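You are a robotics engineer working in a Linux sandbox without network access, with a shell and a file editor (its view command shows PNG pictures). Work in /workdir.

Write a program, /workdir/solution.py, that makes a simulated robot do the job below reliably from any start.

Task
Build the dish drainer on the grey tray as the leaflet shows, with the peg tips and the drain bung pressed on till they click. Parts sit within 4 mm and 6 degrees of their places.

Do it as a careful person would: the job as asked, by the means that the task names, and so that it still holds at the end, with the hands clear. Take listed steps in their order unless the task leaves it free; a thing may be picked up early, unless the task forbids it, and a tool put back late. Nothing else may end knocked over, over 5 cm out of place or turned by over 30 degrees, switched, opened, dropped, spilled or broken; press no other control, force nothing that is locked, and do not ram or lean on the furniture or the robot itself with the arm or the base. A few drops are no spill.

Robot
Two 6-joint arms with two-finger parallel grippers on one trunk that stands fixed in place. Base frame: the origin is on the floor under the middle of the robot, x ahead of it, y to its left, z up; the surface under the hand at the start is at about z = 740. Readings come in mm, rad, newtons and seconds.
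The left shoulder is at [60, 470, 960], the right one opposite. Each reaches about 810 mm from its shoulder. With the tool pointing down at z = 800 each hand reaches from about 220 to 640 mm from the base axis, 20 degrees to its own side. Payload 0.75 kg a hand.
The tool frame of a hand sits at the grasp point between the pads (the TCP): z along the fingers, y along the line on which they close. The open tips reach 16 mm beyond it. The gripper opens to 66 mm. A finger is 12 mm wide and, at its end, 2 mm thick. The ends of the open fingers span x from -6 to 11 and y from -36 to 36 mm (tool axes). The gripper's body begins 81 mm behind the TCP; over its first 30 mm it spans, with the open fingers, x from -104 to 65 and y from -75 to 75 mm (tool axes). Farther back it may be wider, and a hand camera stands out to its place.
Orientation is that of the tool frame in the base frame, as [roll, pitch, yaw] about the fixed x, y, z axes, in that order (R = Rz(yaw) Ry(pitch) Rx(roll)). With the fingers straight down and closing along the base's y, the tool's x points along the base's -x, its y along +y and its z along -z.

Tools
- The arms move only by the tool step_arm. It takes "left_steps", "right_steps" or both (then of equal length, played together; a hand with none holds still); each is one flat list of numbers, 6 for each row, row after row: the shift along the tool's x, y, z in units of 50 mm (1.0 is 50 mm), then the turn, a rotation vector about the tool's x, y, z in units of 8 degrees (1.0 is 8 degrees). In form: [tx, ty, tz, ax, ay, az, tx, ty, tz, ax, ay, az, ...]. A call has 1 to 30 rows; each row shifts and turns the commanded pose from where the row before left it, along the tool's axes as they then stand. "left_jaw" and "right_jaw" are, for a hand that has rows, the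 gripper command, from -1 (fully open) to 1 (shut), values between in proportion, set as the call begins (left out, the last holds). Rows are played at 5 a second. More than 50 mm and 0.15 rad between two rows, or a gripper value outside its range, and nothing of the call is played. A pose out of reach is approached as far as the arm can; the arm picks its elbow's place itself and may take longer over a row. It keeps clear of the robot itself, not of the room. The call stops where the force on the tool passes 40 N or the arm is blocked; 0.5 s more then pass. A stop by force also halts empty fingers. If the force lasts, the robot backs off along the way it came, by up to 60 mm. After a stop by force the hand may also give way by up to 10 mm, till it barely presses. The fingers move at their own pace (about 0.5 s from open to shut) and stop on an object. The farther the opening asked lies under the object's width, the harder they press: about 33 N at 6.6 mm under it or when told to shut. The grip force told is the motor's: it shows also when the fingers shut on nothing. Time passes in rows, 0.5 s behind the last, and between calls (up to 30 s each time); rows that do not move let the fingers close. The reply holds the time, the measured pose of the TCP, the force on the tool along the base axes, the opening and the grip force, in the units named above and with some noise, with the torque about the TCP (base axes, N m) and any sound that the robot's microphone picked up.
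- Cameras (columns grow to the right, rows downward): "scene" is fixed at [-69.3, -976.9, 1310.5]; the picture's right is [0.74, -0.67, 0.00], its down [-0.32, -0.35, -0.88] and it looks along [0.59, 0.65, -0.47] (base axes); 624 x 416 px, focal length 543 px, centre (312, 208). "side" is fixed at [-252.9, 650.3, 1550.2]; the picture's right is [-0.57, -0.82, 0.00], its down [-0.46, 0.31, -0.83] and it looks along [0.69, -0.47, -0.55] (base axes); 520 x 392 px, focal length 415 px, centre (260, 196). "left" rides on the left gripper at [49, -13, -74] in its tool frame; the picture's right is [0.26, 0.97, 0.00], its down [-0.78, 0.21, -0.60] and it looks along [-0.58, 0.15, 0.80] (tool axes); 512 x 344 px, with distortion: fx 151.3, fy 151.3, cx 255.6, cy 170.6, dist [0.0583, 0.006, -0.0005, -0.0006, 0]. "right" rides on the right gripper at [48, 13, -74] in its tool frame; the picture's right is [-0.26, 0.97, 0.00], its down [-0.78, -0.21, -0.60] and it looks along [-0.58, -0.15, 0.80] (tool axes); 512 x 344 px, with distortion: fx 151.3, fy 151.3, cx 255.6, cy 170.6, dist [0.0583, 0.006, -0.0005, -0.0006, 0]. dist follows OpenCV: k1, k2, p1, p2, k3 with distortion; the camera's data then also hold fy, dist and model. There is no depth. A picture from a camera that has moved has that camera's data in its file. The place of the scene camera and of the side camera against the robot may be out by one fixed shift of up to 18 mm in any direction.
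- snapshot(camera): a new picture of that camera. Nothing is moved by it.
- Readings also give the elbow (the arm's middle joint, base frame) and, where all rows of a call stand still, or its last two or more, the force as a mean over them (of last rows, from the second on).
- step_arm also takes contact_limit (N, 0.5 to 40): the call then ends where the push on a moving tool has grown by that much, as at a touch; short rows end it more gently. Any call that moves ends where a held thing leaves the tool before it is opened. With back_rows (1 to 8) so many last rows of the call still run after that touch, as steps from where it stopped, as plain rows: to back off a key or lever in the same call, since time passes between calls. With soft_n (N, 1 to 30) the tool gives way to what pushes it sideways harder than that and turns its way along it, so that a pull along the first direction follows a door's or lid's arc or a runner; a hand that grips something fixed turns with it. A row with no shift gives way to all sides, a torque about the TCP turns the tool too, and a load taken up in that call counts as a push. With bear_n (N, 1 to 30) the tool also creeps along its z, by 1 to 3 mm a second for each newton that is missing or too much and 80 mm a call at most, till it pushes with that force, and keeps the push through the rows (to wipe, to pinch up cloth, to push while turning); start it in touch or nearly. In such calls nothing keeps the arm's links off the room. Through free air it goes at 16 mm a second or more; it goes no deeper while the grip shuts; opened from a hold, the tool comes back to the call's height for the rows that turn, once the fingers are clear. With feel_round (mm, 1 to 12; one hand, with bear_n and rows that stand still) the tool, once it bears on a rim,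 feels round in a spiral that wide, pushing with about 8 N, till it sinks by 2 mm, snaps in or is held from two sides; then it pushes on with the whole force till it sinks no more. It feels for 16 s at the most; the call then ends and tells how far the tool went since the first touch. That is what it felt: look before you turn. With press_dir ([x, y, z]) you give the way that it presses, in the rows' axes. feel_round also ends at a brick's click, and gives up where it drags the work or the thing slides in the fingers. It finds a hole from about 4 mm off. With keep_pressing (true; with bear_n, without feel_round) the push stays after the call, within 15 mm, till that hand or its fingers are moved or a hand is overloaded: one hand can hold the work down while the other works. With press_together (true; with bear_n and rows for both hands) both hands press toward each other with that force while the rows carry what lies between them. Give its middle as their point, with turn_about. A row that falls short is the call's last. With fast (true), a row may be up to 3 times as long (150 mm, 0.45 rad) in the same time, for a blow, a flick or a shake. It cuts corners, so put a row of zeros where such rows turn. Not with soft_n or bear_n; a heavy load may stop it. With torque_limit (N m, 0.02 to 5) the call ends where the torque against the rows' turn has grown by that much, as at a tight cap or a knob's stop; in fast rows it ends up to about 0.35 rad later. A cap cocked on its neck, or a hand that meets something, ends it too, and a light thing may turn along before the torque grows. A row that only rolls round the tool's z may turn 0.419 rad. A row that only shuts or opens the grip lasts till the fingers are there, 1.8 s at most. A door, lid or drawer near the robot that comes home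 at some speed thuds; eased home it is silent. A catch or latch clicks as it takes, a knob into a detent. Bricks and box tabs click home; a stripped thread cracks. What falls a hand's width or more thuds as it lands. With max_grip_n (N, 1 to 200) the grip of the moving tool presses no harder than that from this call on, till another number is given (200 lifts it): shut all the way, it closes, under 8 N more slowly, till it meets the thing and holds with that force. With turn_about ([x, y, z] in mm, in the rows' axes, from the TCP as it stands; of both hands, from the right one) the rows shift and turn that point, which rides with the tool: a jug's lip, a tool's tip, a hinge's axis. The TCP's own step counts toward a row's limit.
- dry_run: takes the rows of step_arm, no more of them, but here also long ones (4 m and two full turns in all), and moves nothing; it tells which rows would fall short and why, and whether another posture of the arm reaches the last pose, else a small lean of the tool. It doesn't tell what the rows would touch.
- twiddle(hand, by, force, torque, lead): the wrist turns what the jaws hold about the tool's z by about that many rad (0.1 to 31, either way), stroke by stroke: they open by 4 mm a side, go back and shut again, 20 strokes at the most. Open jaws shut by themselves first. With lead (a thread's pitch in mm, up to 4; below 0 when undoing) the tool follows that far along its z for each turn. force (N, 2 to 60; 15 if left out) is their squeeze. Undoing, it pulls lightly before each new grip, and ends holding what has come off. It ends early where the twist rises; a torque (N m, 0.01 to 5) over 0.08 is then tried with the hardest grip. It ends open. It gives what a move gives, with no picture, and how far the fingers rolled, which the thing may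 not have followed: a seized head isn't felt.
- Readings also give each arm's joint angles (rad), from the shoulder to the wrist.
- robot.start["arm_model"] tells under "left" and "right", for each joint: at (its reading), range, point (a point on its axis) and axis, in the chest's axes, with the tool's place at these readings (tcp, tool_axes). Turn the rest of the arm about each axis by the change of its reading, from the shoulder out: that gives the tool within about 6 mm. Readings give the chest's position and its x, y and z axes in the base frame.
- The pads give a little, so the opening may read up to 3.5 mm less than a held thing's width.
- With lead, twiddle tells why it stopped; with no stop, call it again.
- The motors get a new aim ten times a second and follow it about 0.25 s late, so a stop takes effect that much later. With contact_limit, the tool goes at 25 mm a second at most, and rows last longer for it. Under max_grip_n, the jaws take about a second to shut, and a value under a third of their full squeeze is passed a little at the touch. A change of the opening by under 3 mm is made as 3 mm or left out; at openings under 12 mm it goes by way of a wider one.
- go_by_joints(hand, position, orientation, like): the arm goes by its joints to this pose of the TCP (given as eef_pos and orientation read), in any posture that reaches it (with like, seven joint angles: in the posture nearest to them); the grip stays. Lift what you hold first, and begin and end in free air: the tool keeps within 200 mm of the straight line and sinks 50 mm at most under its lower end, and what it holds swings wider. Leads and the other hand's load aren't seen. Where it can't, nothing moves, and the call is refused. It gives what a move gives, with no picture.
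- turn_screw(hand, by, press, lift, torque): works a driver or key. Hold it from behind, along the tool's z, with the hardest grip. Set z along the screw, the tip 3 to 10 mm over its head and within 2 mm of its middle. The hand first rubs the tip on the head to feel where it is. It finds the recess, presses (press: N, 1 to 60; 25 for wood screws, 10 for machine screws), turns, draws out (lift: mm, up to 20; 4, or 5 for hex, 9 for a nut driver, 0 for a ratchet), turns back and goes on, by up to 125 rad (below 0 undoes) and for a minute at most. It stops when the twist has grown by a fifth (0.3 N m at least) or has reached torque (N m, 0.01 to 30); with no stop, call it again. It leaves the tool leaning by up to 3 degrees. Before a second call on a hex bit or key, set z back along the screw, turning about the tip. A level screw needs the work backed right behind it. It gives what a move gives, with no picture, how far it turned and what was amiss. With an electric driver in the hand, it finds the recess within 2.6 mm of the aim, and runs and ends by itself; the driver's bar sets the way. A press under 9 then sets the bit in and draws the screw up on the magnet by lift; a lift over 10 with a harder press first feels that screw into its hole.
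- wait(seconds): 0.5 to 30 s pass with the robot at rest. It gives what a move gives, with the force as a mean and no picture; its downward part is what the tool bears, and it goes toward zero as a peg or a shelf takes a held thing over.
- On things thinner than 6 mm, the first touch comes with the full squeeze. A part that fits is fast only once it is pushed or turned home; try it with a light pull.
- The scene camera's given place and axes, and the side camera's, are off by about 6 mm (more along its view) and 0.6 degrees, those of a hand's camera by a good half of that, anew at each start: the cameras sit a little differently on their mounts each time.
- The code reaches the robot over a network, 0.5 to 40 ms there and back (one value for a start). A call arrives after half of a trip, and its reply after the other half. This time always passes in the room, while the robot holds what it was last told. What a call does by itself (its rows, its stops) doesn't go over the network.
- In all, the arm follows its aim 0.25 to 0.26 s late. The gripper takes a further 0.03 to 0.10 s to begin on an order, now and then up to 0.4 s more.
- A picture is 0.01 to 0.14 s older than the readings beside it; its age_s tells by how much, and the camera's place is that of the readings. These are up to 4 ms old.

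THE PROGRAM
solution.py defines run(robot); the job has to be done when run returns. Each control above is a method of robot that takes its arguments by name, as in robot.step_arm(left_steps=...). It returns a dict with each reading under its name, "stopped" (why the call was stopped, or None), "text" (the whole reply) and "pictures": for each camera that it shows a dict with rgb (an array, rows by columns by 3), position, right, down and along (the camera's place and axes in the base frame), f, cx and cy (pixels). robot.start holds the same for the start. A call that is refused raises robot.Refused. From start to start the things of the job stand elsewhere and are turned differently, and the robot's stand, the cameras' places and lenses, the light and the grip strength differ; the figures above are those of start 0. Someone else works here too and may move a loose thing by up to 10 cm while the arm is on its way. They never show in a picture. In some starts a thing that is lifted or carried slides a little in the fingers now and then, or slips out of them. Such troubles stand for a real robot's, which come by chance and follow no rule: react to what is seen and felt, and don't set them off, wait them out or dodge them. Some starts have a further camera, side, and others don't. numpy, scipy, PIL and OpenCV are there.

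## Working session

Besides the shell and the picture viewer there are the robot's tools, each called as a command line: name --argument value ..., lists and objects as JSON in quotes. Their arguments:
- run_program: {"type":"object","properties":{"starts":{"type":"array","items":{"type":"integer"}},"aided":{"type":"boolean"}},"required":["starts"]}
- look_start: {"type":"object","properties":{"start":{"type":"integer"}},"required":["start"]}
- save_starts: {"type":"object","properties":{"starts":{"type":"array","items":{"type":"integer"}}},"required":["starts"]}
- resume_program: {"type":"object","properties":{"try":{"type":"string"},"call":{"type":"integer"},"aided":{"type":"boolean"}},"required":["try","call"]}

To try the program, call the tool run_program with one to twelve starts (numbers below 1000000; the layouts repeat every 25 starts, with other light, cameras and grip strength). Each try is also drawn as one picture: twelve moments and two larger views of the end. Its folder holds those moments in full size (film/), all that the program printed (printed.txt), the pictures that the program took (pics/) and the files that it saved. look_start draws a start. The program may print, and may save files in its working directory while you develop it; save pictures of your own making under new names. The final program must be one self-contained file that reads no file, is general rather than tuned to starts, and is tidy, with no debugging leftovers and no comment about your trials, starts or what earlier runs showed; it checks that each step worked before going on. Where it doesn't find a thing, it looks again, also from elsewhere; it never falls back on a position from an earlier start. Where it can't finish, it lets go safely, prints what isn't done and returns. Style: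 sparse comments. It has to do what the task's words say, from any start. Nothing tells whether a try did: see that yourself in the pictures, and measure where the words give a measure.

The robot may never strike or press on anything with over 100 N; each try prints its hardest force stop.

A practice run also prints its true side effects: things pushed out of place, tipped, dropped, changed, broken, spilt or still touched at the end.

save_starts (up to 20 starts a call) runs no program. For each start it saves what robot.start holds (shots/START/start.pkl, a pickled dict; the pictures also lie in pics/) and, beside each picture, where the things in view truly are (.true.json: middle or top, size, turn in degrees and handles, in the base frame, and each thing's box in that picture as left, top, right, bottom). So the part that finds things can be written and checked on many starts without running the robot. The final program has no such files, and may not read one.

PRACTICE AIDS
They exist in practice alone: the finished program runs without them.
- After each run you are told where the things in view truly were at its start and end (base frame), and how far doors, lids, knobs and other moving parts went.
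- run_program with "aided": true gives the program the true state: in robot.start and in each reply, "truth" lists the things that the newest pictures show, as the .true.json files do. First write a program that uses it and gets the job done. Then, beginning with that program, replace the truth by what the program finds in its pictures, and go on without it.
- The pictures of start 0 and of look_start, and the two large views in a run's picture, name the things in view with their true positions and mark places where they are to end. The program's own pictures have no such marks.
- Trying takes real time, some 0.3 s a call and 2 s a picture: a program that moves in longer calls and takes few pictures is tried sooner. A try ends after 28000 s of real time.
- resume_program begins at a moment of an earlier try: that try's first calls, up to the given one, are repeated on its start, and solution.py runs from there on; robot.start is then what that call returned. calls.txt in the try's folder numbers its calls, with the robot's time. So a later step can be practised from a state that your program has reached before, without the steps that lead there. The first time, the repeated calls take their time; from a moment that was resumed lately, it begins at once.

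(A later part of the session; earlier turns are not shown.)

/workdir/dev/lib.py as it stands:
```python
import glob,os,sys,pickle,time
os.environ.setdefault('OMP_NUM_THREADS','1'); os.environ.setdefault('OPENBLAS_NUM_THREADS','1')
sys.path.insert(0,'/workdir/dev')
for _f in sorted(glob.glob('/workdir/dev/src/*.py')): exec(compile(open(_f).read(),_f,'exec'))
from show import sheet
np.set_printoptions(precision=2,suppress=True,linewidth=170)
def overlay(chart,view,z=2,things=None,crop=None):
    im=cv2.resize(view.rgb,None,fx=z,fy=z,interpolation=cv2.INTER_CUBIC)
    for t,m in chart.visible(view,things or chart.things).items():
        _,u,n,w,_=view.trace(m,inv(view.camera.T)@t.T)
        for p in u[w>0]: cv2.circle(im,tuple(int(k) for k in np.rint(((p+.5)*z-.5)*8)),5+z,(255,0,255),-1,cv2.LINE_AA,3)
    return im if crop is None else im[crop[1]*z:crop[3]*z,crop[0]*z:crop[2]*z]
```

```bash
cd /workdir; cat dev/src/b_shapes.py dev/src/a_math.py; cat dev/exp/log.py dev/exp/e3.py dev/redo.py dev/rp.py
```

```text
FULL = 2 * np.pi
ANY, BRIGHT, DARK, WARM, PALE, COOL, GREEN, RED, LIT = range(9)
TINTS = np.array([[0, 0, 0], [1, 1, 1], [-1, -1, -1], [3, 1, -4], [4, 2.5, -1.5], [-1, -2, 3], [-3, 3, 0], [3, -3, 0]], np.float32) / 3


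class Shape:
    """The edges of a thing that show in a picture, and the solids that hide what lies behind it.

    A mark is a point on an edge: place, direction, the two faces' normals, radius (on a rod's outline),
    length, and how the inside differs in colour across a crease and across the outline (LIT: the upper face is brighter).
    """

    def __init__(self, tint):
        self.tint, self.marks, self.rods = tint, np.zeros((0, 16)), np.zeros((0, 7))
        self.hulls, self.corners, self.probes = [], [], np.zeros((0, 4))

    @property
    def middle(self):
        return (self.probes[:, :3].min(0) + self.probes[:, :3].max(0)) / 2

    @property
    def size(self):
        return np.ptp(self.probes[:, :3], axis=0).max()

    def probe(self, a, b, radius, spacing):
        """Balls along a line, by which the thing's distance from others is taken."""
        points = np.linspace(a, b, int(norm(b - a) / spacing) + 2)
        self.probes = np.unique(np.vstack([self.probes, np.c_[points, np.full(len(points), radius)].round(2)]), axis=0)

    def mark(self, points, along, face, other, radius, length, crease, outline):
        columns = [np.broadcast_to(v, points.shape) for v in (points, along, face, other)]
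        rest = np.tile([radius, length, crease, self.tint if outline is None else outline], (len(points), 1))
        self.marks = np.vstack([self.marks, np.hstack(columns + [rest])])

    def line(self, a, b, face, other, count, crease=ANY, outline=None):
        a, b = np.array(a, float), np.array(b, float)
        along = unit(np.cross(face, other))
        share = (np.arange(count)[:, None] + 0.5) / count
        self.mark(a + (b - a) * share, along, face, other, 0, norm(b - a) / count, crease, outline)

    def ring(self, centre, radius, count, up=1, wall=1, crease=BRIGHT, outline=None, arc=(0, 2 * np.pi)):
        """A round edge of a face that looks up or down; its wall looks outward (1) or inward (-1)."""
        angle = arc[0] + (np.arange(count) + 0.5) / count * (arc[1] - arc[0])
        out = np.c_[np.cos(angle), np.sin(angle), np.zeros(count)]
        other = out if wall > 0 else EZ * up
        self.mark(centre + radius * out, np.cross(EZ * up, out * wall), EZ * up, other, 0,
                  radius * (arc[1] - arc[0]) / count, crease, outline)

    def rod(self, a, b, radius, count, outline=None):
        a, b = np.array(a, float), np.array(b, float)
        self.rods = np.vstack([self.rods, np.r_[a, b, radius]])
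        if radius < 6.5 and norm(b - a) > 8:
            self.probe(a + unit(b - a) * radius, b - unit(b - a) * radius, radius, 5)
        else:
            for angle in np.linspace(0, FULL, int(radius / 2) + 5, endpoint=False):
                out = radius * np.array([np.cos(angle), np.sin(angle), 0])
                self.probe(a + out, b + out, 0, 20)
        for side in (1, -1) if count else ():
            points = a + (b - a) * (np.arange(count)[:, None] + 0.5) / count
            self.mark(points, side * unit(b - a), 0, 0, radius, norm(b - a) / count, ANY, outline)

    def hull(self, corners, spacing=20):
        corners = np.array(corners, float)
        planes = np.unique(ConvexHull(corners).equations.round(4), axis=0)
        self.corners.append(corners)
        self.hulls.append(planes)
        touching = np.abs(corners @ planes[:, :3].T + planes[:, 3]) < 0.05
        for i, j in itertools.combinations(range(len(corners)), 2):
            if (touching[i] & touching[j]).sum() > 1:
                self.probe(corners[i], corners[j], 0, spacing)

    def box(self, low, high, counts):
        self.hull(list(itertools.product(*zip(low, high))))
        for (i, j, k), si, sj in itertools.product(((2, 1, 0), (2, 0, 1), (0, 1, 2)), (0, 1), (0, 1)):
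            a = np.array(low, float)
            a[i], a[j] = (low, high)[si][i], (low, high)[sj][j]
            b = a.copy()
            b[k] = high[k]
            self.line(a, b, np.eye(3)[i] * (2 * si - 1), np.eye(3)[j] * (2 * sj - 1), counts[k], LIT)

    def rounded(self, low, high, radius, z, counts, **style):
        (x0, y0), (x1, y1) = np.add(low, radius), np.subtract(high, radius)
        corners = np.array([(x1, y1, z), (x0, y1, z), (x0, y0, z), (x1, y0, z)], float)
        for i, out in enumerate((EY, -EX, -EY, EX)):
            self.ring(corners[i], radius, 4, arc=(i * np.pi / 2, (i + 1) * np.pi / 2), **style)
            self.line(corners[i] + out * radius, corners[(i + 1) % 4] + out * radius, EZ, out, counts[i % 2], **style)


class D:
    floor, rim_z, rim_x, rim_y, rim_r = 5, 15, 160, 110, 17.4
    pin_r, pin_top, pin_z, pin_h = 4.2, 3, 17, 22
    hx, hy0, hy1, hp, py, pp = -36, -76, 20, 104, 80, 118
    ring_x, ring_y, ring_r, ring_ri, ring_z = 118, -58, 32.2, 28.7, 18
    boss_x, boss_y, boss_r, boss_ri, boss_z = 122, 28, 8, 4, 13.3
    pinhole, hole, peghole = 4.63, 3.2, 6.2
    ho_x0, ho_x1, ho_y, ho_z = -147.4, 64.8, 104, 22
    mat_x0, mat_x1, mat_y0, mat_y1 = -250.3, 77.5, -749, 129.5
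    hoop_w, hoop_z, hoop_c, hoop_r = 48, 88, 23.3, 3
    peg_r, peg_top = 6, 5.2
    tip_r, tip_z, tip_r1, tip_r2, tip_ri, peg_h = 10, 11.4, 10, 8, 6.3, 117.3
    cup_ri, str_t, str_r, knob_r, knob_z, knob_z2 = 25, 4, 3.9, 8.1, 78.7, 87.6
    bung_r, bung_z, bung_r2, bung_h, bung_ri = 12, 11, 5.9, 21.2, 8.3
    fax, faz, fbx, fbz, ffx, ffy, fox, foy, fay = 4.7, 16.4, -4.7, 14.7, -29.4, 7.6, 16.8, 24.3, 2.3


def tray_shape():
    s = Shape(COOL)
    s.rounded((-D.rim_x, -D.rim_y), (D.rim_x, D.rim_y), D.rim_r, D.rim_z, (50, 34), crease=BRIGHT)
    s.hull(list(itertools.product((-156, 156), (-106, 106), (0, D.floor))))
    pins = [(D.hx + g * D.hp, y) for g in (-1, 1) for y in (D.hy0, D.hy1)] + [(g * D.pp, D.py) for g in (-1, 1)]
    for x, y in pins:
        s.rod((x, y, D.floor), (x, y, D.pin_z), D.pin_r, 5, ANY)
        s.ring((x, y, D.pin_h), D.pin_top, 10, outline=BRIGHT)
    s.ring((D.ring_x, D.ring_y, D.ring_z), D.ring_r, 60, outline=BRIGHT)
    s.ring((D.ring_x, D.ring_y, D.ring_z), D.ring_ri, 56, wall=-1)
    s.ring((D.boss_x, D.boss_y, D.boss_z), D.boss_r, 20, outline=BRIGHT)
    s.ring((D.boss_x, D.boss_y, D.boss_z), D.boss_ri, 12, wall=-1)
    s.probes = np.vstack([s.probes, s.marks[:, :4] * [1, 1, 1, 0]])
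    return s


def rail_shape(tint, length, width, height, holes):
    s = Shape(tint)
    s.box((-length / 2, -width / 2, 0), (length / 2, width / 2, height), (50, 5, 4))
    for x, radius in holes:
        s.ring((x, 0, height), radius, 14, wall=-1)
    return s


def bench_shape(mat, holder):
    """The green mat, the packing block on it, or both; from the middle of the hoops."""
    s = Shape(PALE)
    if mat:
        s.rounded((D.mat_x0, D.mat_y0), (D.mat_x1, D.mat_y1), 15, 0, (55, 145), crease=BRIGHT, outline=GREEN)
    if holder:
        s.box((D.ho_x0, -D.ho_y, 0), (D.ho_x1, D.ho_y, D.ho_z), (40, 40, 4))
    return s


def hoop_shape():
    s = Shape(ANY)
    bend = [(D.hoop_w - D.hoop_c * (1 - np.cos(a)), D.hoop_z - D.hoop_c * (1 - np.sin(a))) for a in np.linspace(0, np.pi / 2, 5)]
    half = [(D.hoop_w, 2)] + bend
    path = half + [(-x, z) for x, z in half[::-1]]
    for (x0, z0), (x1, z1) in zip(path, path[1:]):
        s.rod((x0, 0, z0), (x1, 0, z1), D.hoop_r, 24 if np.hypot(x1 - x0, z1 - z0) > 20 else 4)
    for x in (-D.hoop_w, D.hoop_w):
        s.ring((x, 0, 0.6), 1.9, 8, up=-1, crease=ANY)
        s.probe(np.array([x, 0, 3]), np.array([x, 0, 4]), D.hoop_r, 5)
    return s


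def stack_shape(tint, *steps):
    """A round thing from its steps: bottom, top, and the radius at each of the two."""
    s = Shape(tint)
    for z0, z1, r0, r1 in steps:
        count, inner = int(r0 * 1.2) + 16, ANY if z0 else None
        s.rod((0, 0, z0), (0, 0, z1), (r0 + r1) / 2, int((z1 - z0) / 3) + 1, inner)
        s.ring((0, 0, z0), r0, count, up=-1, crease=LIT, outline=inner)
        s.ring((0, 0, z1), r1, count, crease=LIT, outline=inner)
    return s


def finger_shape(side):
    """From the pad's plane; it looks toward -y if side is 1."""
    s, flip = Shape(DARK), np.array([1, side, 1])
    tip, heel, back, knee = np.array([(D.fax, 0, D.faz), (D.fbx, 0, D.fbz), (D.ffx, D.ffy, -60), (D.fox, D.foy, -38)]) * flip
    thick = EY * side * D.fay
    s.hull([tip, heel, back, knee, tip + thick, heel + thick, flip * (18.7, 5.7, -40), flip * (-20, 25, -60)])
    s.hull([flip * (x, y, z) for x, z in ((18.7, -39), (25, -44), (27.5, -51), (25, -58), (19.5, -61), (-19, -60)) for y in (6, 24)])
    s.hull([flip * c for c in itertools.product((-20, 19.5), (7, 25), (-81, -60))])
    for a, b, out, count in ((tip + thick, blend_points(tip + thick, knee, 0.55), EY * side + EX, 16), (tip, heel, EZ, 4),
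                             (heel, blend_points(heel, back, 0.85), -EX - EY * side, 20)):
        eye = np.array([48, -side * 20, -74]) - a
        along = unit(b - a) * np.sign(np.cross(b - a, eye) @ out)
        s.mark(a + (b - a) * (np.arange(count)[:, None] + 0.5) / count, along, unit(eye), unit(eye), 0, norm(b - a) / count, DARK, DARK)
    return s


def blocks_shape(spacing, *blocks):
    s = Shape(ANY)
    for spans in blocks:
        s.hull(list(itertools.product(*spans)), spacing)
    return s


def room_shape():
    """The table, the mat and the leaflet, from the middle of the hoops."""
    s = blocks_shape(1e4, ((-330, 600), (-1200, 1200), (-60, TABLE_Z - MAT_Z)), ((D.mat_x0, D.mat_x1), (D.mat_y0, D.mat_y1), (-20, 0)))
    s.hull([(x, y, z) for x, z in ((115, -10), (400, -10), (255, 280), (400, 280)) for y in (-480, 50)], 1e4)
    return s


def blend_points(a, b, share):
    return a + (b - a) * share


def make_shapes():
    cup = stack_shape(COOL, (0, 72, 28, 28))
    cup.ring((0, 0, 72), D.cup_ri, 40, wall=-1)
    tip = stack_shape(RED, (0, D.tip_z, D.tip_r, D.tip_r), (D.tip_z, 16, D.tip_r1, D.tip_r2))
    tip.ring((0, 0, 0), D.tip_ri, 20, up=-1, wall=-1)
    bung = stack_shape(DARK, (0, D.bung_z, D.bung_r, D.bung_r), (D.bung_z, D.bung_h, D.bung_r2, D.bung_r2))
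    bung.ring((0, 0, 0), D.bung_ri, 20, up=-1, wall=-1)
    peg = stack_shape(ANY, (0, D.peg_h, D.peg_r, D.peg_r))
    peg.marks[peg.marks[:, 2] == 0, 15] = WARM
    return {
        'bench': bench_shape(True, True), 'mat': bench_shape(True, False), 'holder': bench_shape(False, True),
        'tray': tray_shape(), 'hoop': hoop_shape(), 'peg': peg, 'cup': cup, 'tip': tip, 'bung': bung,
        'hoop rail': rail_shape(PALE, 230, 22, 22, [(x, D.hole) for x in range(-85, 86, 34)] + [(x, D.pinhole) for x in (-D.hp, D.hp)]),
        'peg rail': rail_shape(WARM, 260, 26, 24, [(x, D.peghole) for x in (-85, 0, 85)] + [(x, D.pinhole) for x in (-D.pp, D.pp)]),
        'strainer': stack_shape(ANY, (0, D.str_t, 24, 24), (D.str_t, D.knob_z, D.str_r, D.str_r), (D.knob_z, D.knob_z2, D.knob_r, D.knob_r)),
        'finger+': finger_shape(1), 'finger-': finger_shape(-1), 'room': room_shape(),
        'stand': blocks_shape(1e4, ((-200, 195), (-660, 660), (600, 840))),
        'forearm': blocks_shape(40, ((-42, 42), (-45, 45), (-30, 300))),
        'palm': blocks_shape(25, ((-36, 27), (-78, 78), (-120, -79)), ((-110, -30), (-28, 28), (-160, -100)),
                             ((20, 68), (-32, 32), (-100, -65)), ((-42, 42), (-45, 45), (-245, -120)))}


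SHAPES = make_shapes()


def squeezed(kind, share):
    """The shape of a soft round thing that is pressed along y to that share of its width."""
    shape = copy.deepcopy(SHAPES[kind])
    shape.marks[:, [1, 4, 12]] *= share
    shape.rods[:, 6] *= share
    return shape


def placed(kind, T, margin=0):
    return SimpleNamespace(T=T, shape=SHAPES[kind], margin=margin)


def hand_parts(opening, T=np.eye(4), margin=0):
    return [placed(kind, T @ pose(EY * side * opening / 2), margin) for kind, side in (('palm', 0), ('finger+', 1), ('finger-', -1))]
"""Builds the dish drainer: rails, hoops, pegs, tips, bung, cup and strainer, in the leaflet's order.

The hand cameras are matched against models of the parts. One filter keeps the poses of all things
and the errors of both arms, so every grasp and fit is aimed by what the last picture showed.
Lengths are in mm and angles in rad.
"""
import collections
import contextlib
import copy
import functools
import itertools
from types import SimpleNamespace

import cv2
import numpy as np
from scipy.spatial import ConvexHull
from scipy.spatial.transform import Rotation

EX, EY, EZ = np.eye(3)
DEG = np.pi / 180
TABLE_Z, MAT_Z = 740.0, 750.0
inv = np.linalg.inv


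def dot(a, b):
    return np.einsum('...i,...i->...', a, b)


def norm(v):
    return np.sqrt(dot(v, v))


def unit(v):
    return v / np.maximum(norm(v), 1e-9)[..., None]


def cross(a, b):
    return a[..., [1, 2, 0]] * b[..., [2, 0, 1]] - a[..., [2, 0, 1]] * b[..., [1, 2, 0]]


def pose(p=(0, 0, 0), turn=(0, 0, 0)):
    """Poses from positions and rotation vectors, single or stacked."""
    p, turn = np.asarray(p, float), np.array(turn, float)
    T = np.zeros(max(p.shape[:-1], turn.shape[:-1]) + (4, 4))
    T[..., :3, :3] = cv2.Rodrigues(turn)[0] if turn.ndim == 1 else Rotation.from_rotvec(turn).as_matrix()
    T[..., :3, 3] = p
    T[..., 3, 3] = 1
    return T


def from_axes(p, *axes):
    T = pose(p)
    u, _, v = np.linalg.svd(np.column_stack(axes))
    T[:3, :3] = u @ v
    return T


def spin(turn, about=(0, 0, 0)):
    T = pose(about, turn)
    T[..., :3, 3] -= T[..., :3, :3] @ about
    return T


def rotvec(T):
    return Rotation.from_matrix(T[..., :3, :3]).as_rotvec()


def carry(T, points):
    return points @ np.swapaxes(T[..., :3, :3], -1, -2) + (T[..., None, :3, 3] if T.ndim > 2 else T[:3, 3])


def offset(a, b):
    """The shift and the turn that lead from pose a to pose b."""
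    return b[:3, 3] - a[:3, 3], rotvec(b @ inv(a))


def blend(a, b, share):
    shift, turn = offset(a, b)
    return pose(shift * share) @ spin(turn * share, a[:3, 3]) @ a


def screw(axes, through):
    """Twists (velocity at the origin, then spin) of unit turns about the axes, as columns."""
    return np.vstack([cross(through, axes).T, axes.T])
import pickle, time
cv2.setNumThreads(1)
class Tap:
    """Wraps the robot and records all."""
    def __init__(s,robot): s.r=robot; s.start=robot.start; s.log=[]; s.n=s.pics=0; s.Refused=robot.Refused
    def __getattr__(s,name):
        def f(**k):
            s.n+=1
            try: r=getattr(s.r,name)(**k)
            except s.Refused as e: s.log.append(('refused',s.n,name,k,str(e))); raise
            c=dict(r); c.pop('truth',None)
            if c.get('pictures'):
                c['pictures']={n:{**p,'rgb':s.pics} for n,p in c['pictures'].items()}; s.pics+=1
            s.log.append(('call',s.n,name,k,c)); return r
        return f
    def note(s,*a): s.log.append(('note',s.n)+a)
    def dump(s): pickle.dump((s.start,s.log),open('log.pkl','wb'))
def state(w):
    return dict(things=[(t.kind,t.T,t.match,t.shown) for t in w.things],lost=[t.lost for t in w.things],cpu=time.process_time(),arms={a.hand:dict(T=a.T,q=a.q,bias=a.bias,camera=a.camera.T,aim=a.aim,width=a.width,held=None if a.held is None else w.things.index(a.held)) for a in w.arms})
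def plain(x):
    if isinstance(x,Arm): return x.hand
    if isinstance(x,SimpleNamespace): return {k:plain(v) for k,v in vars(x).items()}
    return x
_look=Mover.look
def look(s,arm,*u):
    v=_look(s,arm,*u); s.robot.note('look',arm.hand,state(s),[s.things.index(t) for t in u]); return v
Mover.look=look
_find=World.find
def find(s,t,m,*a):
    q=_find(s,t,m,*a); s.robot.note('find',t.kind,s.things.index(t),q,t.T,len(m.views)); return q
World.find=find
Builder.trace=lambda s,*a: s.robot.note(*map(plain,a))
class Stop(Exception): pass
def run(robot):
    tap=Tap(robot); w=Builder(tap); t0=time.time(); S=[]
    def trace(*a):
        tap.note(*map(plain,a))
        if a[0]=='setback': S.append(a[1])
        if a[0] in('setback','plan') and (len(S)>=10 or tap.n>1500 or time.time()-t0>3500): raise Stop
    w.trace=trace
    try: w.build(); w.finish()
    except Stop: print('stopped early')
    except Exception as e:
        import traceback; tap.note('error',traceback.format_exc()); print('ERR',repr(e))
    tap.note('end',state(w)); tap.dump(); print('done',sum(s.part is not None for s in w.steps),'setbacks',len(S),'calls',tap.n,'cpu',round(time.process_time()),'wall',round(time.time()-t0))
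"""world_at(run,n): the map as logged at the last look before call n (poses only); views_at: frozen views."""
from ov import *
CACHE={}
def load(run):
    if run not in CACHE: CACHE.clear(); CACHE[run]=looks(run)
    return CACHE[run]
def world_at(run,n):
    s,log,L=load(run)
    class R:
        start=s
        def snapshot(self,camera): return s
    w=Builder(R()); st=L[max(k for k in L if k<=n)][2]
    for a in w.arms:
        d=st['arms'][a.hand]; a.errors=np.r_[d['bias'],np.zeros(6)]
        a.read([l[4] for l in log if l[0]=='call' and l[1]<=n and 'left_width' in l[4]][-1]); a.camera.local=inv(d['T'])@d['camera']
    for (k,T,m,sh),lost in list(zip(st['things'],st['lost']))[4:]:
        if k in('bench','mat'): t=w.mat=Thing(w,'mat',None,T,[0]*6)
        else: t=Thing(w,k,w.mat,inv(w.mat.T)@T,[1,1,1,.01,.01,.01]); t.lost=lost
    if not w.parts('holder'): Thing(w,'holder',w.mat,pose(),[0]*6)
    w.holder,w.tray=w.parts('holder')[0],w.parts('tray')[0]
    for a in w.arms:
        d=st['arms'][a.hand]
        if d['held'] is not None: t=a.held=w.things[d['held']]; t.attach(a,inv(d['T'])@t.T,[1,1,1,.01,.01,.01])
    w.missing=set(); w.log=log
    return w
def views_at(run,ns,w,freeze=False):
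    L=load(run)[2]; out=[]
    for n in ns:
        pic,hand,st,_=L[n]; v=View(decode(pic),Fixture(w.mat,st['arms'][hand]['camera'])); v.size=np.array([512,344]); i=0 if hand=='left' else 2
        v.fingers=[SimpleNamespace(kind=k,T=T,margin=1.5,shape=SHAPES[k]) for k,T,_,_ in st['things'][i:i+2]]; out.append(w.freeze(v) if freeze else v)
    return out
def crop(w,v,t,r=40,size=200,dots=True):
    u=np.clip(v.project(carry(inv(v.camera.T),middle(t))).astype(int),r,v.size-r-1)
    return cv2.resize(overlay(w,v,3,[t] if dots else [w.mat],(u[0]-r,u[1]-r,u[0]+r,u[1]+r)),(size,size),interpolation=cv2.INTER_AREA)
"""Replay(run,limit): serves the logged replies in order."""
from ov import *
class End(BaseException): pass
class Refused(Exception): pass
class Replay:
    Refused=Refused
    def __init__(s,run,limit=1e9):
        s.start,log=loadlog(run); s.calls=[l for l in log if l[0] in('call','refused')]; s.n=0; s.limit=limit; s.run=run
    def __getattr__(s,name):
        def f(**k):
            if s.n>=min(s.limit,len(s.calls)) or s.calls[s.n][2]!=name: raise End(s.n)
            l=s.calls[s.n]; s.n+=1
            if l[0]=='refused': raise Refused(l[4])
            r=dict(l[4])
            if r.get('pictures'): r['pictures']={n:decode(p) for n,p in r['pictures'].items()}
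            return r
        return f
if __name__=='__main__':
    import cProfile,pstats,resource
    r=Replay(sys.argv[1],int(sys.argv[2])); w=Builder(r); pr=cProfile.Profile(); pr.enable()
    w.trace=lambda *a: a[0] in('surveyed','released') and print(a[0],r.n,round(time.process_time()),resource.getrusage(0).ru_maxrss//1000,'MB')
    try: w.build()
    except End as e: print('end',e)
    pr.disable(); print(resource.getrusage(0).ru_maxrss//1000,'MB',time.process_time())
    import io; b=io.StringIO(); pstats.Stats(pr,stream=b).sort_stats('cumtime').print_stats(42); print('\n'.join(l.replace('/workdir/dev/src/','')[:110] for l in b.getvalue().split('\n')[6:] if l))
```

```bash
cd /workdir; cat dev/fake.py; cat dev/pl.py; cat dev/h22.py; cat dev/ov.py | head -60
```

```text
"""Logic test: perfect arms, no vision. python dev/fake.py starts..."""
import sys; sys.path.insert(0,'/workdir/dev')
from lib import *
import json
SAG*=0; FRICTION*=0; LOAD_FRICTION*=0; GIVE*=0.1
NAME={'drainer tray':'tray','cutlery cup':'cup','lift out strainer':'strainer','peg tip':'tip'}
class Refused(Exception): pass
class Fake:
    Refused=Refused
    def __init__(s,st):
        s.start=pickle.load(open(f'/workdir/shots/{st}/start.pkl','rb')); s.L={h:Links(s.start,h) for h in('left','right')}
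        s.q={h:s.L[h].angles(s.start,h) for h in s.L}; s.w={h:66. for h in s.L}; s.expect={}; s.n=0; s.rows=0
    def snapshot(s,camera): return s.start
    def reply(s):
        r=dict(stopped=None,text=''); s.n+=1
        for h in s.L:
            T=s.L[h].tool(s.q[h]); r[h+'_eef_pos']=T[:3,3]; r[h+'_orientation']=Rotation.from_matrix(T[:3,:3]).as_euler('xyz')
            r[h+'_joint angles']=np.insert(s.q[h]*s.L[h].signs,2,0); r[h+'_width']=s.w[h]; r[h+'_ft_force']=[0,0,0]
        return r
    def go_by_joints(s,hand,position,orientation,like):
        s.q[hand]=np.array(like)[JOINTS]*s.L[hand].signs; return s.reply()
    def step_arm(s,**k):
        for h in s.L:
            if h+'_steps' in k:
                T=s.L[h].tool(s.q[h]); rows=np.reshape(k[h+'_steps'],(-1,6)); s.rows+=len(rows)
                assert len(rows)<=30 and norm(rows[:,:3]).max()<=1 and norm(rows[:,3:]).max()*8*DEG<=.15
                for r in rows: T=T@pose(r[:3]*50,r[3:]*8*DEG)
                s.q[h]=s.L[h].solve(T)
                if h+'_jaw' in k: o=(1-k[h+'_jaw'])*33; s.w[h]=o if o>1 else s.expect[h]
        return s.reply()
def truth(st):
    T={}
    for f in glob.glob(f'/workdir/shots/{st}/pics/*.true.json'):
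        d=json.load(open(f)); d=d if isinstance(d,list) else d.get('things',d)
        for t in d: T[(t['name'],tuple(np.round(t['centre'])))]=t
    return list(T.values())
FOUND=pickle.load(open('/workdir/dev/found.pkl','rb')) if os.path.exists('/workdir/dev/found.pkl') else {}
class B(Builder):
    def survey(w):
        T=truth(w.st); H=[t for t in T if t['name']=='plate hoop']
        w.mat=Thing(w,'mat',None,pose((*np.mean([t['centre'] for t in H],0)[:2],750),EZ*(H[0]['yaw']+90)*DEG),[1]*6); w.holder=Thing(w,'holder',w.mat,pose(),[1]*6)
        for kind,slots in (('hoop',HOOP_SLOTS),('peg',PEG_SLOTS)):
            for S in slots: Thing(w,kind,w.holder,S,[1]*6)
        add=lambda k,X: Thing(w,k,w.mat,inv(w.mat.T)@X,[1]*6)
        if w.st%25 in FOUND:
            for k,X in FOUND[w.st%25]: add(k,X)
        else:
            for t in T:
                k=NAME.get(t['name'],t['name'])
                if k in LOOSE or k=='tray':
                    add(k,w.top_outward(k,pose(t['centre'],EZ*t['yaw']*DEG)@pose(turn=EX*t['tilt']*DEG)@pose(-SHAPES[k].middle)))
            for p in ((-230,100,0),(-200,20,0))[:3-len(w.parts('tip'))]: Thing(w,'tip',w.mat,pose(p),[1]*6)
            Thing(w,'bung',w.mat,pose((-235,-640,0)),[1]*6)
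        w.tray=w.parts('tray')[0]
    def look(w,arm,*u):
        for t in w.things: t.match,t.shown=.8,50
    def freeze(w,v): pass
    def locate(w,t): t.lost=False; return True
    def close_on(w,arm,thing,grip,rel): w.robot.expect[arm.hand]=grip.width; super().close_on(arm,thing,grip,rel)
    def trace(w,*a):
        if a[0]=='push': w.clicks+=1
        if a[0]=='side': w.out.append(f'({a[1]:.1f}'+')')
        if a[0]=='plan':
            p=a[2]; g=p.grip; w.out.append(a[1][0]+('r' if 'rail' in a[1] else '')+':'+f"{p.arm.hand[0].upper()}{'>' if hasattr(p,'passing') else '_' if hasattr(p,'stop') else ''}{p.cost:.0f}")
            if a[1]=='hoop' and not hasattr(p,'passing'):
                e=(g.T@p.arm.camera.local)[:3,3]; w.out[-1]+=f'/{abs(e[1])/e[2]:.2f}'
            if hasattr(p,'stop'): w.out[-1]+=f'@{p.stop[0,3]:.0f},{p.stop[1,3]:.0f},{np.degrees(np.arccos(p.stop[2,2])):.0f}'
        if a[0]=='setback':
            w.out.append('['+a[1]+']')
            if sum(o[0]=='[' for o in w.out)>3: raise KeyError
if __name__=='__main__':
    for st in map(int,sys.argv[1:]):
        r=Fake(st); w=B(r); w.st=st; w.out=[]; t0=time.time()
        try: w.build(); w.finish()
        except KeyError: pass
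        print(st,*w.out,'pending',len(w.review()),'calls',r.n,'rows',r.rows,f'{time.time()-t0:.0f}s',flush=True)
import sys,pickle,numpy as np
from lib import *
np.set_printoptions(precision=1,suppress=True,linewidth=200)
run=sys.argv[1]; a,b=int(sys.argv[2]),int(sys.argv[3])
start,log=pickle.load(open(f'/workdir/runs/{run.replace("_","_start")}/log.pkl','rb'))
for e in log:
    if e[0]=='note' and a<=e[1]<=b:
        if e[2]=='plan':
            p=e[4]; g=p['grip']
            s=f"{e[1]} plan {e[3]} cost {p['cost']:.1f} {p['arm']} pinch {carry(g['T'],EZ*g['depth'])} z {g['T'][:3,2].round(2)} x {g['T'][:3,0].round(2)}"
            if 'passing' in p:
                g=p['passing']['grip']; s+=f" -> {p['passing']['taker']} pinch {carry(g['T'],EZ*g['depth'])} z {g['T'][:3,2].round(2)} x {g['T'][:3,0].round(2)}"
            if 'stop' in p: s+=f" stop {p['stop'][:3,3]}"
            print(s)
        elif e[2]=='setback': print(e[1],'setback',e[3])
# hoop fits by planned grip: camera place, tries, result, estimated miss once in
import sys; sys.path.insert(0,'/workdir/dev')
from lib import *
import collections
rows=[]
for run in sys.argv[1:]:
    s,log=pickle.load(open(run+'/log.pkl','rb')); cur=None; LK={h:Links(s,h) for h in('left','right')}
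    for l in log:
        if l[0]=='call' and 'left_width' in l[4]: rep=l[4]
        if l[0]!='note': continue
        if l[2]=='look': st=l[4]
        if l[2]=='plan': cur=l[3]=='hoop' and 'passing' not in l[4]; arm=l[4]['arm']; tries=[]; g=l[4]['grip']; first=None
        if l[2]=='near' and cur: tries.append([])
        if l[2]=='down' and cur and tries:
            A=st['arms'][arm]; T=LK[arm].tool(LK[arm].angles(rep,arm)+A['bias'])@inv(A['T'])@st['things'][A['held']][1]
            cam=(inv(T)@A['camera'])[:3,3]; f=np.sign(cam[0]); T=T@pose(turn=EZ*np.pi*(f<0)); cam=cam*[f,f,1]
            if first is None: first=cam; G=inv(T)@LK[arm].tool(LK[arm].angles(rep,arm)+A['bias'])
            holes=np.vstack([carry(t[1],np.array([(x,0,22.) for x in range(-85,86,34)])) for t in st['things'] if t[0]=='hoop rail'])
            feet=carry(T,np.array([(48,0,0.),(-48,0,0)])); e=np.array([(p-holes[np.argmin(norm(holes[:,:2]-p[:2]))])@T[:3,:3] for p in feet])
            tries[-1].append((l[4][2],e*[1,-np.sign(cam[1]),1]))
        if l[2] in('released','setback') and cur:
            if tries and tries[-1]:
                k=[x for x in tries[-1] if x[0]<16]
                pinch=carry(G,EZ*g['depth']); lean=np.arctan2(-G[0,2],-G[2,2])/DEG; roll=np.arcsin(abs(G[2,1]))/DEG
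                rows.append((abs(first[1])/first[2],f"{run[5:8]}_{run.split('start')[1]:>3}:{l[1]:<4} {arm[0]} cam {first.round(0)} pinch x{pinch[0]:4.0f} z{pinch[2]:3.0f} lean{lean:4.0f} roll{roll:3.0f} tries {len(tries)} {l[2][:3]} "+(f"x{k[0][1][:,0].mean():5.1f} y{k[0][1][0,1]:5.1f}{k[0][1][1,1]:5.1f}" if k else '')))
            cur=None
for s,r in sorted(rows): print(f'{s:.2f}',r)
import sys; sys.path.insert(0,'/workdir/dev')
from lib import *
def loadlog(run):
    s,log=pickle.load(open(run+'/log.pkl','rb')); F=[f for f in sorted(glob.glob(run+'/pics/*.png'),key=lambda f:int(os.path.basename(f).split('_')[0])) if '/000_' not in f]
    for l in log:
        for p in (l[4].get('pictures') or {}).values() if l[0]=='call' else ():
            if isinstance(p['rgb'],int): p['rgb']=F[p['rgb']]
    return s,log
def looks(run):
    s,log=loadlog(run); pic=None; out={}
    for l in log:
        if l[0]=='call' and l[4].get('pictures'): pic=list(l[4]['pictures'].values())[0]
        if l[0]=='note' and l[2]=='look': out[l[1]]=(pic,l[3],l[4],l[5])
    return s,log,out
def decode(pic): return {**pic,'rgb':cv2.imread(pic['rgb'])[...,::-1].copy() if isinstance(pic['rgb'],str) else cv2.imdecode(pic['rgb'],1)}
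def draw(pic,hand,st,z=2,crop=(80,0,440,220),dots=True):
    c=Chart(); v=View(decode(pic),SimpleNamespace(T=st['arms'][hand]['camera']))
    for k,T,m,sh in st['things']:
        t=Thing(c,k,None,T,[1]*6); t.margin=1.5 if 'finger' in k else -.3
    im=cv2.resize(v.rgb,None,fx=z,fy=z,interpolation=cv2.INTER_CUBIC)
    if dots:
      for t,m in c.visible(v,c.things).items():
        _,u,n,w,_=v.trace(m,inv(v.camera.T)@t.T)
        for p in u[w>0]: cv2.circle(im,tuple(int(k) for k in np.rint(((p+.5)*z-.5)*8)),4+z,(255,0,255),-1,cv2.LINE_AA,3)
    return im[crop[1]*z:crop[3]*z,crop[0]*z:crop[2]*z]
if __name__=='__main__':
    s,log,L=looks(sys.argv[1]); ns=[max(k for k in L if k<=int(a.rstrip('r'))) for a in sys.argv[2:]]
    sheet([draw(*L[n][:3],dots=not a.endswith('r')) for n,a in zip(ns,sys.argv[2:])],2 if len(ns)<7 else 3,'dev/v/a.png',labels=ns)
```

```bash
cd /workdir; W=200 python dev/h22.py runs/016_* 2>&1 | tail -90
```

```text
0.09 016_154:241  r cam [79. -9. 97.] pinch x -17 z 88 lean  60 roll  0 tries 1 rel x  1.3 y -0.0 -0.4
0.11 016_156:489  r cam [114. -11. 102.] pinch x  16 z 89 lean  66 roll 40 tries 3 rel x  1.1 y  0.2 -0.3
0.13 016_173:394  r cam [ 31.  20. 149.] pinch x  47 z 51 lean  14 roll  0 tries 3 rel x  1.7 y -1.6 -1.4
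0.13 016_168:337  r cam [ 38.  19. 140.] pinch x  50 z 48 lean  17 roll  0 tries 2 rel x -0.2 y  0.9  1.1
0.14 016_163:715  r cam [105.  17. 114.] pinch x  19 z 89 lean  62 roll 60 tries 8 rel x -1.1 y -1.3 -1.4
0.15 016_173:321  r cam [ 79. -13.  83.] pinch x -17 z 88 lean  64 roll 25 tries 4 rel x -1.6 y -0.5 -0.4
0.18 016_163:437  r cam [103. -14.  78.] pinch x  16 z 91 lean  77 roll 20 tries 1 rel x -0.6 y -0.0 -0.3
0.18 016_163:389  r cam [ 85. -14.  78.] pinch x  -4 z 88 lean  75 roll 19 tries 1 rel x -0.9 y  0.7  0.7
0.19 016_158:257  r cam [ 49.  30. 153.] pinch x -18 z 87 lean  20 roll 40 tries 1 rel x  1.9 y -1.2 -1.0
0.19 016_158:361  r cam [ 48.  29. 152.] pinch x -20 z 86 lean  20 roll 41 tries 1 rel x  0.4 y -0.2 -0.7
0.20 016_158:306  r cam [ 48.  31. 152.] pinch x -19 z 88 lean  21 roll 41 tries 1 rel x  0.2 y -0.3 -0.3
0.20 016_160:546  r cam [ 49.  31. 151.] pinch x -19 z 87 lean  20 roll 40 tries 1 rel x  0.6 y  0.9  1.6
0.20 016_174:225  r cam [ 51.  32. 156.] pinch x -18 z 88 lean  19 roll 40 tries 1 rel x  0.8 y  1.4  1.5
0.21 016_153:250  r cam [ 52.  33. 159.] pinch x -18 z 89 lean  19 roll 41 tries 1 rel x  0.2 y -0.1 -0.0
0.21 016_174:255  r cam [ 50.  32. 157.] pinch x -19 z 88 lean  19 roll 40 tries 1 rel x  0.6 y  0.6  0.1
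0.21 016_160:594  r cam [ 50.  31. 150.] pinch x -18 z 88 lean  21 roll 41 tries 1 rel x  0.2 y  0.8  0.9
0.21 016_173:547  r cam [ 50.  33. 157.] pinch x -18 z 87 lean  20 roll 40 tries 1 rel x  0.0 y  0.5  0.7
0.21 016_173:595  r cam [ 49.  32. 155.] pinch x -19 z 87 lean  22 roll 41 tries 1 rel x  1.5 y  0.1  0.5
0.21 016_173:448  r cam [ 50.  33. 155.] pinch x -18 z 87 lean  21 roll 41 tries 1 rel x  0.1 y  0.2 -0.2
0.21 016_153:280  r cam [ 52.  34. 159.] pinch x -18 z 89 lean  19 roll 41 tries 1 rel x  0.5 y  0.1 -0.3
0.22 016_160:436  r cam [ 65.  32. 150.] pinch x  -1 z 87 lean  19 roll 40 tries 1 rel x  0.7 y  0.5  1.1
0.22 016_173:497  r cam [ 50.  33. 155.] pinch x -19 z 88 lean  22 roll 41 tries 1 rel x  0.4 y  0.3 -0.3
0.22 016_160:398  r cam [ 48.  33. 153.] pinch x -18 z 88 lean  19 roll 41 tries 1 rel x  0.3 y  0.0  0.5
0.22 016_168:386  r cam [ 47.  33. 152.] pinch x -18 z 88 lean  20 roll 41 tries 1 rel x  0.6 y  0.9  1.0
0.22 016_171:217  r cam [104. -30. 137.] pinch x  17 z 88 lean  31 roll 19 tries 1 rel x  0.3 y -0.3 -0.3
0.22 016_156:365  r cam [100. -30. 134.] pinch x  16 z 88 lean  33 roll 21 tries 1 rel x  0.3 y -1.6 -1.6
0.22 016_171:492  r cam [106. -30. 137.] pinch x  19 z 87 lean  31 roll 20 tries 1 rel x  0.4 y -0.7 -1.4
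0.22 016_156:315  r cam [103. -30. 135.] pinch x  19 z 88 lean  32 roll 21 tries 1 rel x -0.5 y -0.2 -0.3
0.22 016_163:603  r cam [ 84. -16.  73.] pinch x  -4 z 87 lean  75 roll 20 tries 7 rel x -0.2 y -2.2 -2.3
0.22 016_174:358  r cam [101. -30. 133.] pinch x  19 z 88 lean  31 roll 20 tries 1 rel x  0.9 y -0.7 -1.1
0.22 016_156:417  r cam [101. -30. 135.] pinch x  17 z 88 lean  32 roll 21 tries 1 rel x -0.4 y -0.9 -1.2
0.22 016_171:388  r cam [103. -31. 140.] pinch x  18 z 87 lean  30 roll 19 tries 1 rel x -0.6 y  0.0 -0.2
0.22 016_167:218  r cam [ 49.  35. 155.] pinch x -18 z 88 lean  19 roll 39 tries 1 rel x  0.4 y -0.7 -0.1
0.22 016_171:265  r cam [106. -31. 138.] pinch x  19 z 87 lean  32 roll 21 tries 1 rel x  0.1 y  0.0 -0.3
0.23 016_171:332  r cam [102. -32. 143.] pinch x  18 z 91 lean  29 roll 19 tries 3 rel x  1.1 y  0.2  0.2
0.23 016_156:261  r cam [103. -30. 132.] pinch x  18 z 87 lean  32 roll 20 tries 1 rel x -0.2 y -1.4 -1.1
0.23 016_151:670  r cam [  4.  36. 159.] pinch x  42 z 81 lean   8 roll 27 tries 8 set x  1.0 y  0.4 -0.2
0.23 016_158:415  r cam [ 45.  36. 157.] pinch x -19 z 88 lean  16 roll 41 tries 1 rel x  0.2 y  0.4  0.3
0.23 016_156:206  r cam [101. -30. 131.] pinch x  16 z 86 lean  33 roll 21 tries 1 rel x  0.3 y -1.5 -1.4
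0.23 016_160:368  r cam [ 48.  35. 152.] pinch x -18 z 88 lean  19 roll 41 tries 1 rel x  0.2 y  0.9  0.6
0.23 016_171:442  r cam [106. -32. 138.] pinch x  20 z 88 lean  32 roll 21 tries 1 rel x  0.6 y -0.7 -1.7
0.23 016_174:531  r cam [ 96. -31. 133.] pinch x  15 z 87 lean  28 roll 21 tries 8 set 
0.23 016_163:489  r cam [ 88. -17.  75.] pinch x  -0 z 87 lean  76 roll 20 tries 1 rel x -1.1 y  1.7  1.5
0.23 016_167:182  r cam [ 49.  36. 155.] pinch x -18 z 88 lean  19 roll 40 tries 1 rel x  1.0 y  0.5  0.8
0.24 016_168:242  r cam [ 46.  36. 154.] pinch x -18 z 89 lean  19 roll 41 tries 1 rel x  0.5 y  0.7  0.9
0.24 016_163:812  r cam [106. -19.  79.] pinch x  20 z 87 lean  74 roll 21 tries 4 rel x -2.1 y -0.3  0.2
0.24 016_168:723  r cam [ 24. -39. 167.] pinch x -21 z 88 lean  -2 roll 21 tries 1 rel x -0.2 y -0.4 -0.2
0.24 016_167:431  r cam [ 50.  36. 154.] pinch x -18 z 89 lean  20 roll 41 tries 1 rel x  0.2 y  0.8  0.4
0.24 016_174:411  r cam [ 99. -31. 131.] pinch x  17 z 88 lean  30 roll 21 tries 1 rel x  0.0 y -0.6 -1.0
0.24 016_167:380  r cam [ 52.  36. 152.] pinch x -18 z 88 lean  21 roll 42 tries 1 rel x -0.3 y  0.1  0.3
0.24 016_168:276  r cam [ 65.  37. 154.] pinch x  -0 z 90 lean  20 roll 42 tries 1 rel x  0.8 y  1.6  1.5
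0.24 016_153:335  r cam [102. -33. 136.] pinch x  18 z 89 lean  31 roll 21 tries 1 rel x -0.0 y -0.8 -1.4
0.24 016_174:306  r cam [ 99. -32. 132.] pinch x  16 z 88 lean  31 roll 21 tries 1 rel x  0.4 y  1.2  0.9
0.24 016_151:525  r cam [ 62.  30. 122.] pinch x -15 z 87 lean  54 roll 64 tries 5 rel x -0.0 y -2.1 -1.6
0.25 016_158:505  r cam [  0.  40. 164.] pinch x  42 z 81 lean   8 roll 27 tries 4 set x -0.7 y  3.0  2.4
0.25 016_151:471  r cam [ 60.  30. 124.] pinch x -15 z 88 lean  50 roll 61 tries 8 set 
0.25 016_151:356  r cam [103. -19.  78.] pinch x  18 z 87 lean  76 roll 20 tries 1 rel x -0.2 y  0.0 -0.1
0.25 016_168:210  r cam [ 42.  40. 159.] pinch x -18 z 90 lean  14 roll 42 tries 1 rel x  0.6 y  0.4  0.8
0.25 016_160:497  r cam [ 28.  41. 162.] pinch x -18 z 87 lean   1 roll 40 tries 2 rel x  0.9 y  0.4  0.5
0.25 016_154:339  r cam [ 51.  38. 149.] pinch x -19 z 85 lean  20 roll 40 tries 1 rel x -0.0 y  0.1 -0.5
0.25 016_151:254  r cam [102. -20.  77.] pinch x  17 z 88 lean  75 roll 20 tries 1 rel x -1.0 y  0.6  0.4
0.26 016_154:189  r cam [ 50.  39. 152.] pinch x -19 z 86 lean  20 roll 41 tries 1 rel x  0.6 y  0.6  1.0
0.26 016_154:388  r cam [ 49.  39. 152.] pinch x -19 z 87 lean  21 roll 41 tries 1 rel x  0.6 y -0.6 -0.3
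0.26 016_158:201  l cam [ 35.  43. 169.] pinch x -18 z 85 lean   0 roll 20 tries 1 rel x  0.2 y -0.4 -0.1
0.26 016_154:290  r cam [ 49.  39. 151.] pinch x -18 z 86 lean  19 roll 40 tries 1 rel x  0.6 y  0.6  0.5
0.26 016_151:300  r cam [102. -19.  75.] pinch x  17 z 87 lean  76 roll 18 tries 1 rel x -0.7 y  0.7  1.1
0.26 016_154:474  r cam [ 71. -27. 101.] pinch x -19 z 88 lean  61 roll 58 tries 3 rel x  1.8 y  0.1 -0.0
0.27 016_167:270  r cam [ 29.  45. 167.] pinch x -18 z 88 lean  -0 roll 40 tries 1 rel x  0.3 y  0.7  0.4
0.27 016_167:322  r cam [ 31.  45. 165.] pinch x -18 z 88 lean  -0 roll 40 tries 1 rel x  0.3 y -0.2  0.1
0.28 016_151:200  r cam [ 83. -21.  73.] pinch x  -2 z 86 lean  76 roll 21 tries 1 rel x -1.2 y  0.6  0.7
0.28 016_163:329  r cam [ 83. -19.  66.] pinch x  -5 z 82 lean  77 roll 19 tries 8 set 
0.29 016_174:596  r cam [ 93. -39. 135.] pinch x  16 z 86 lean  24 roll 26 tries 5 rel x  0.5 y  1.9  1.6
```

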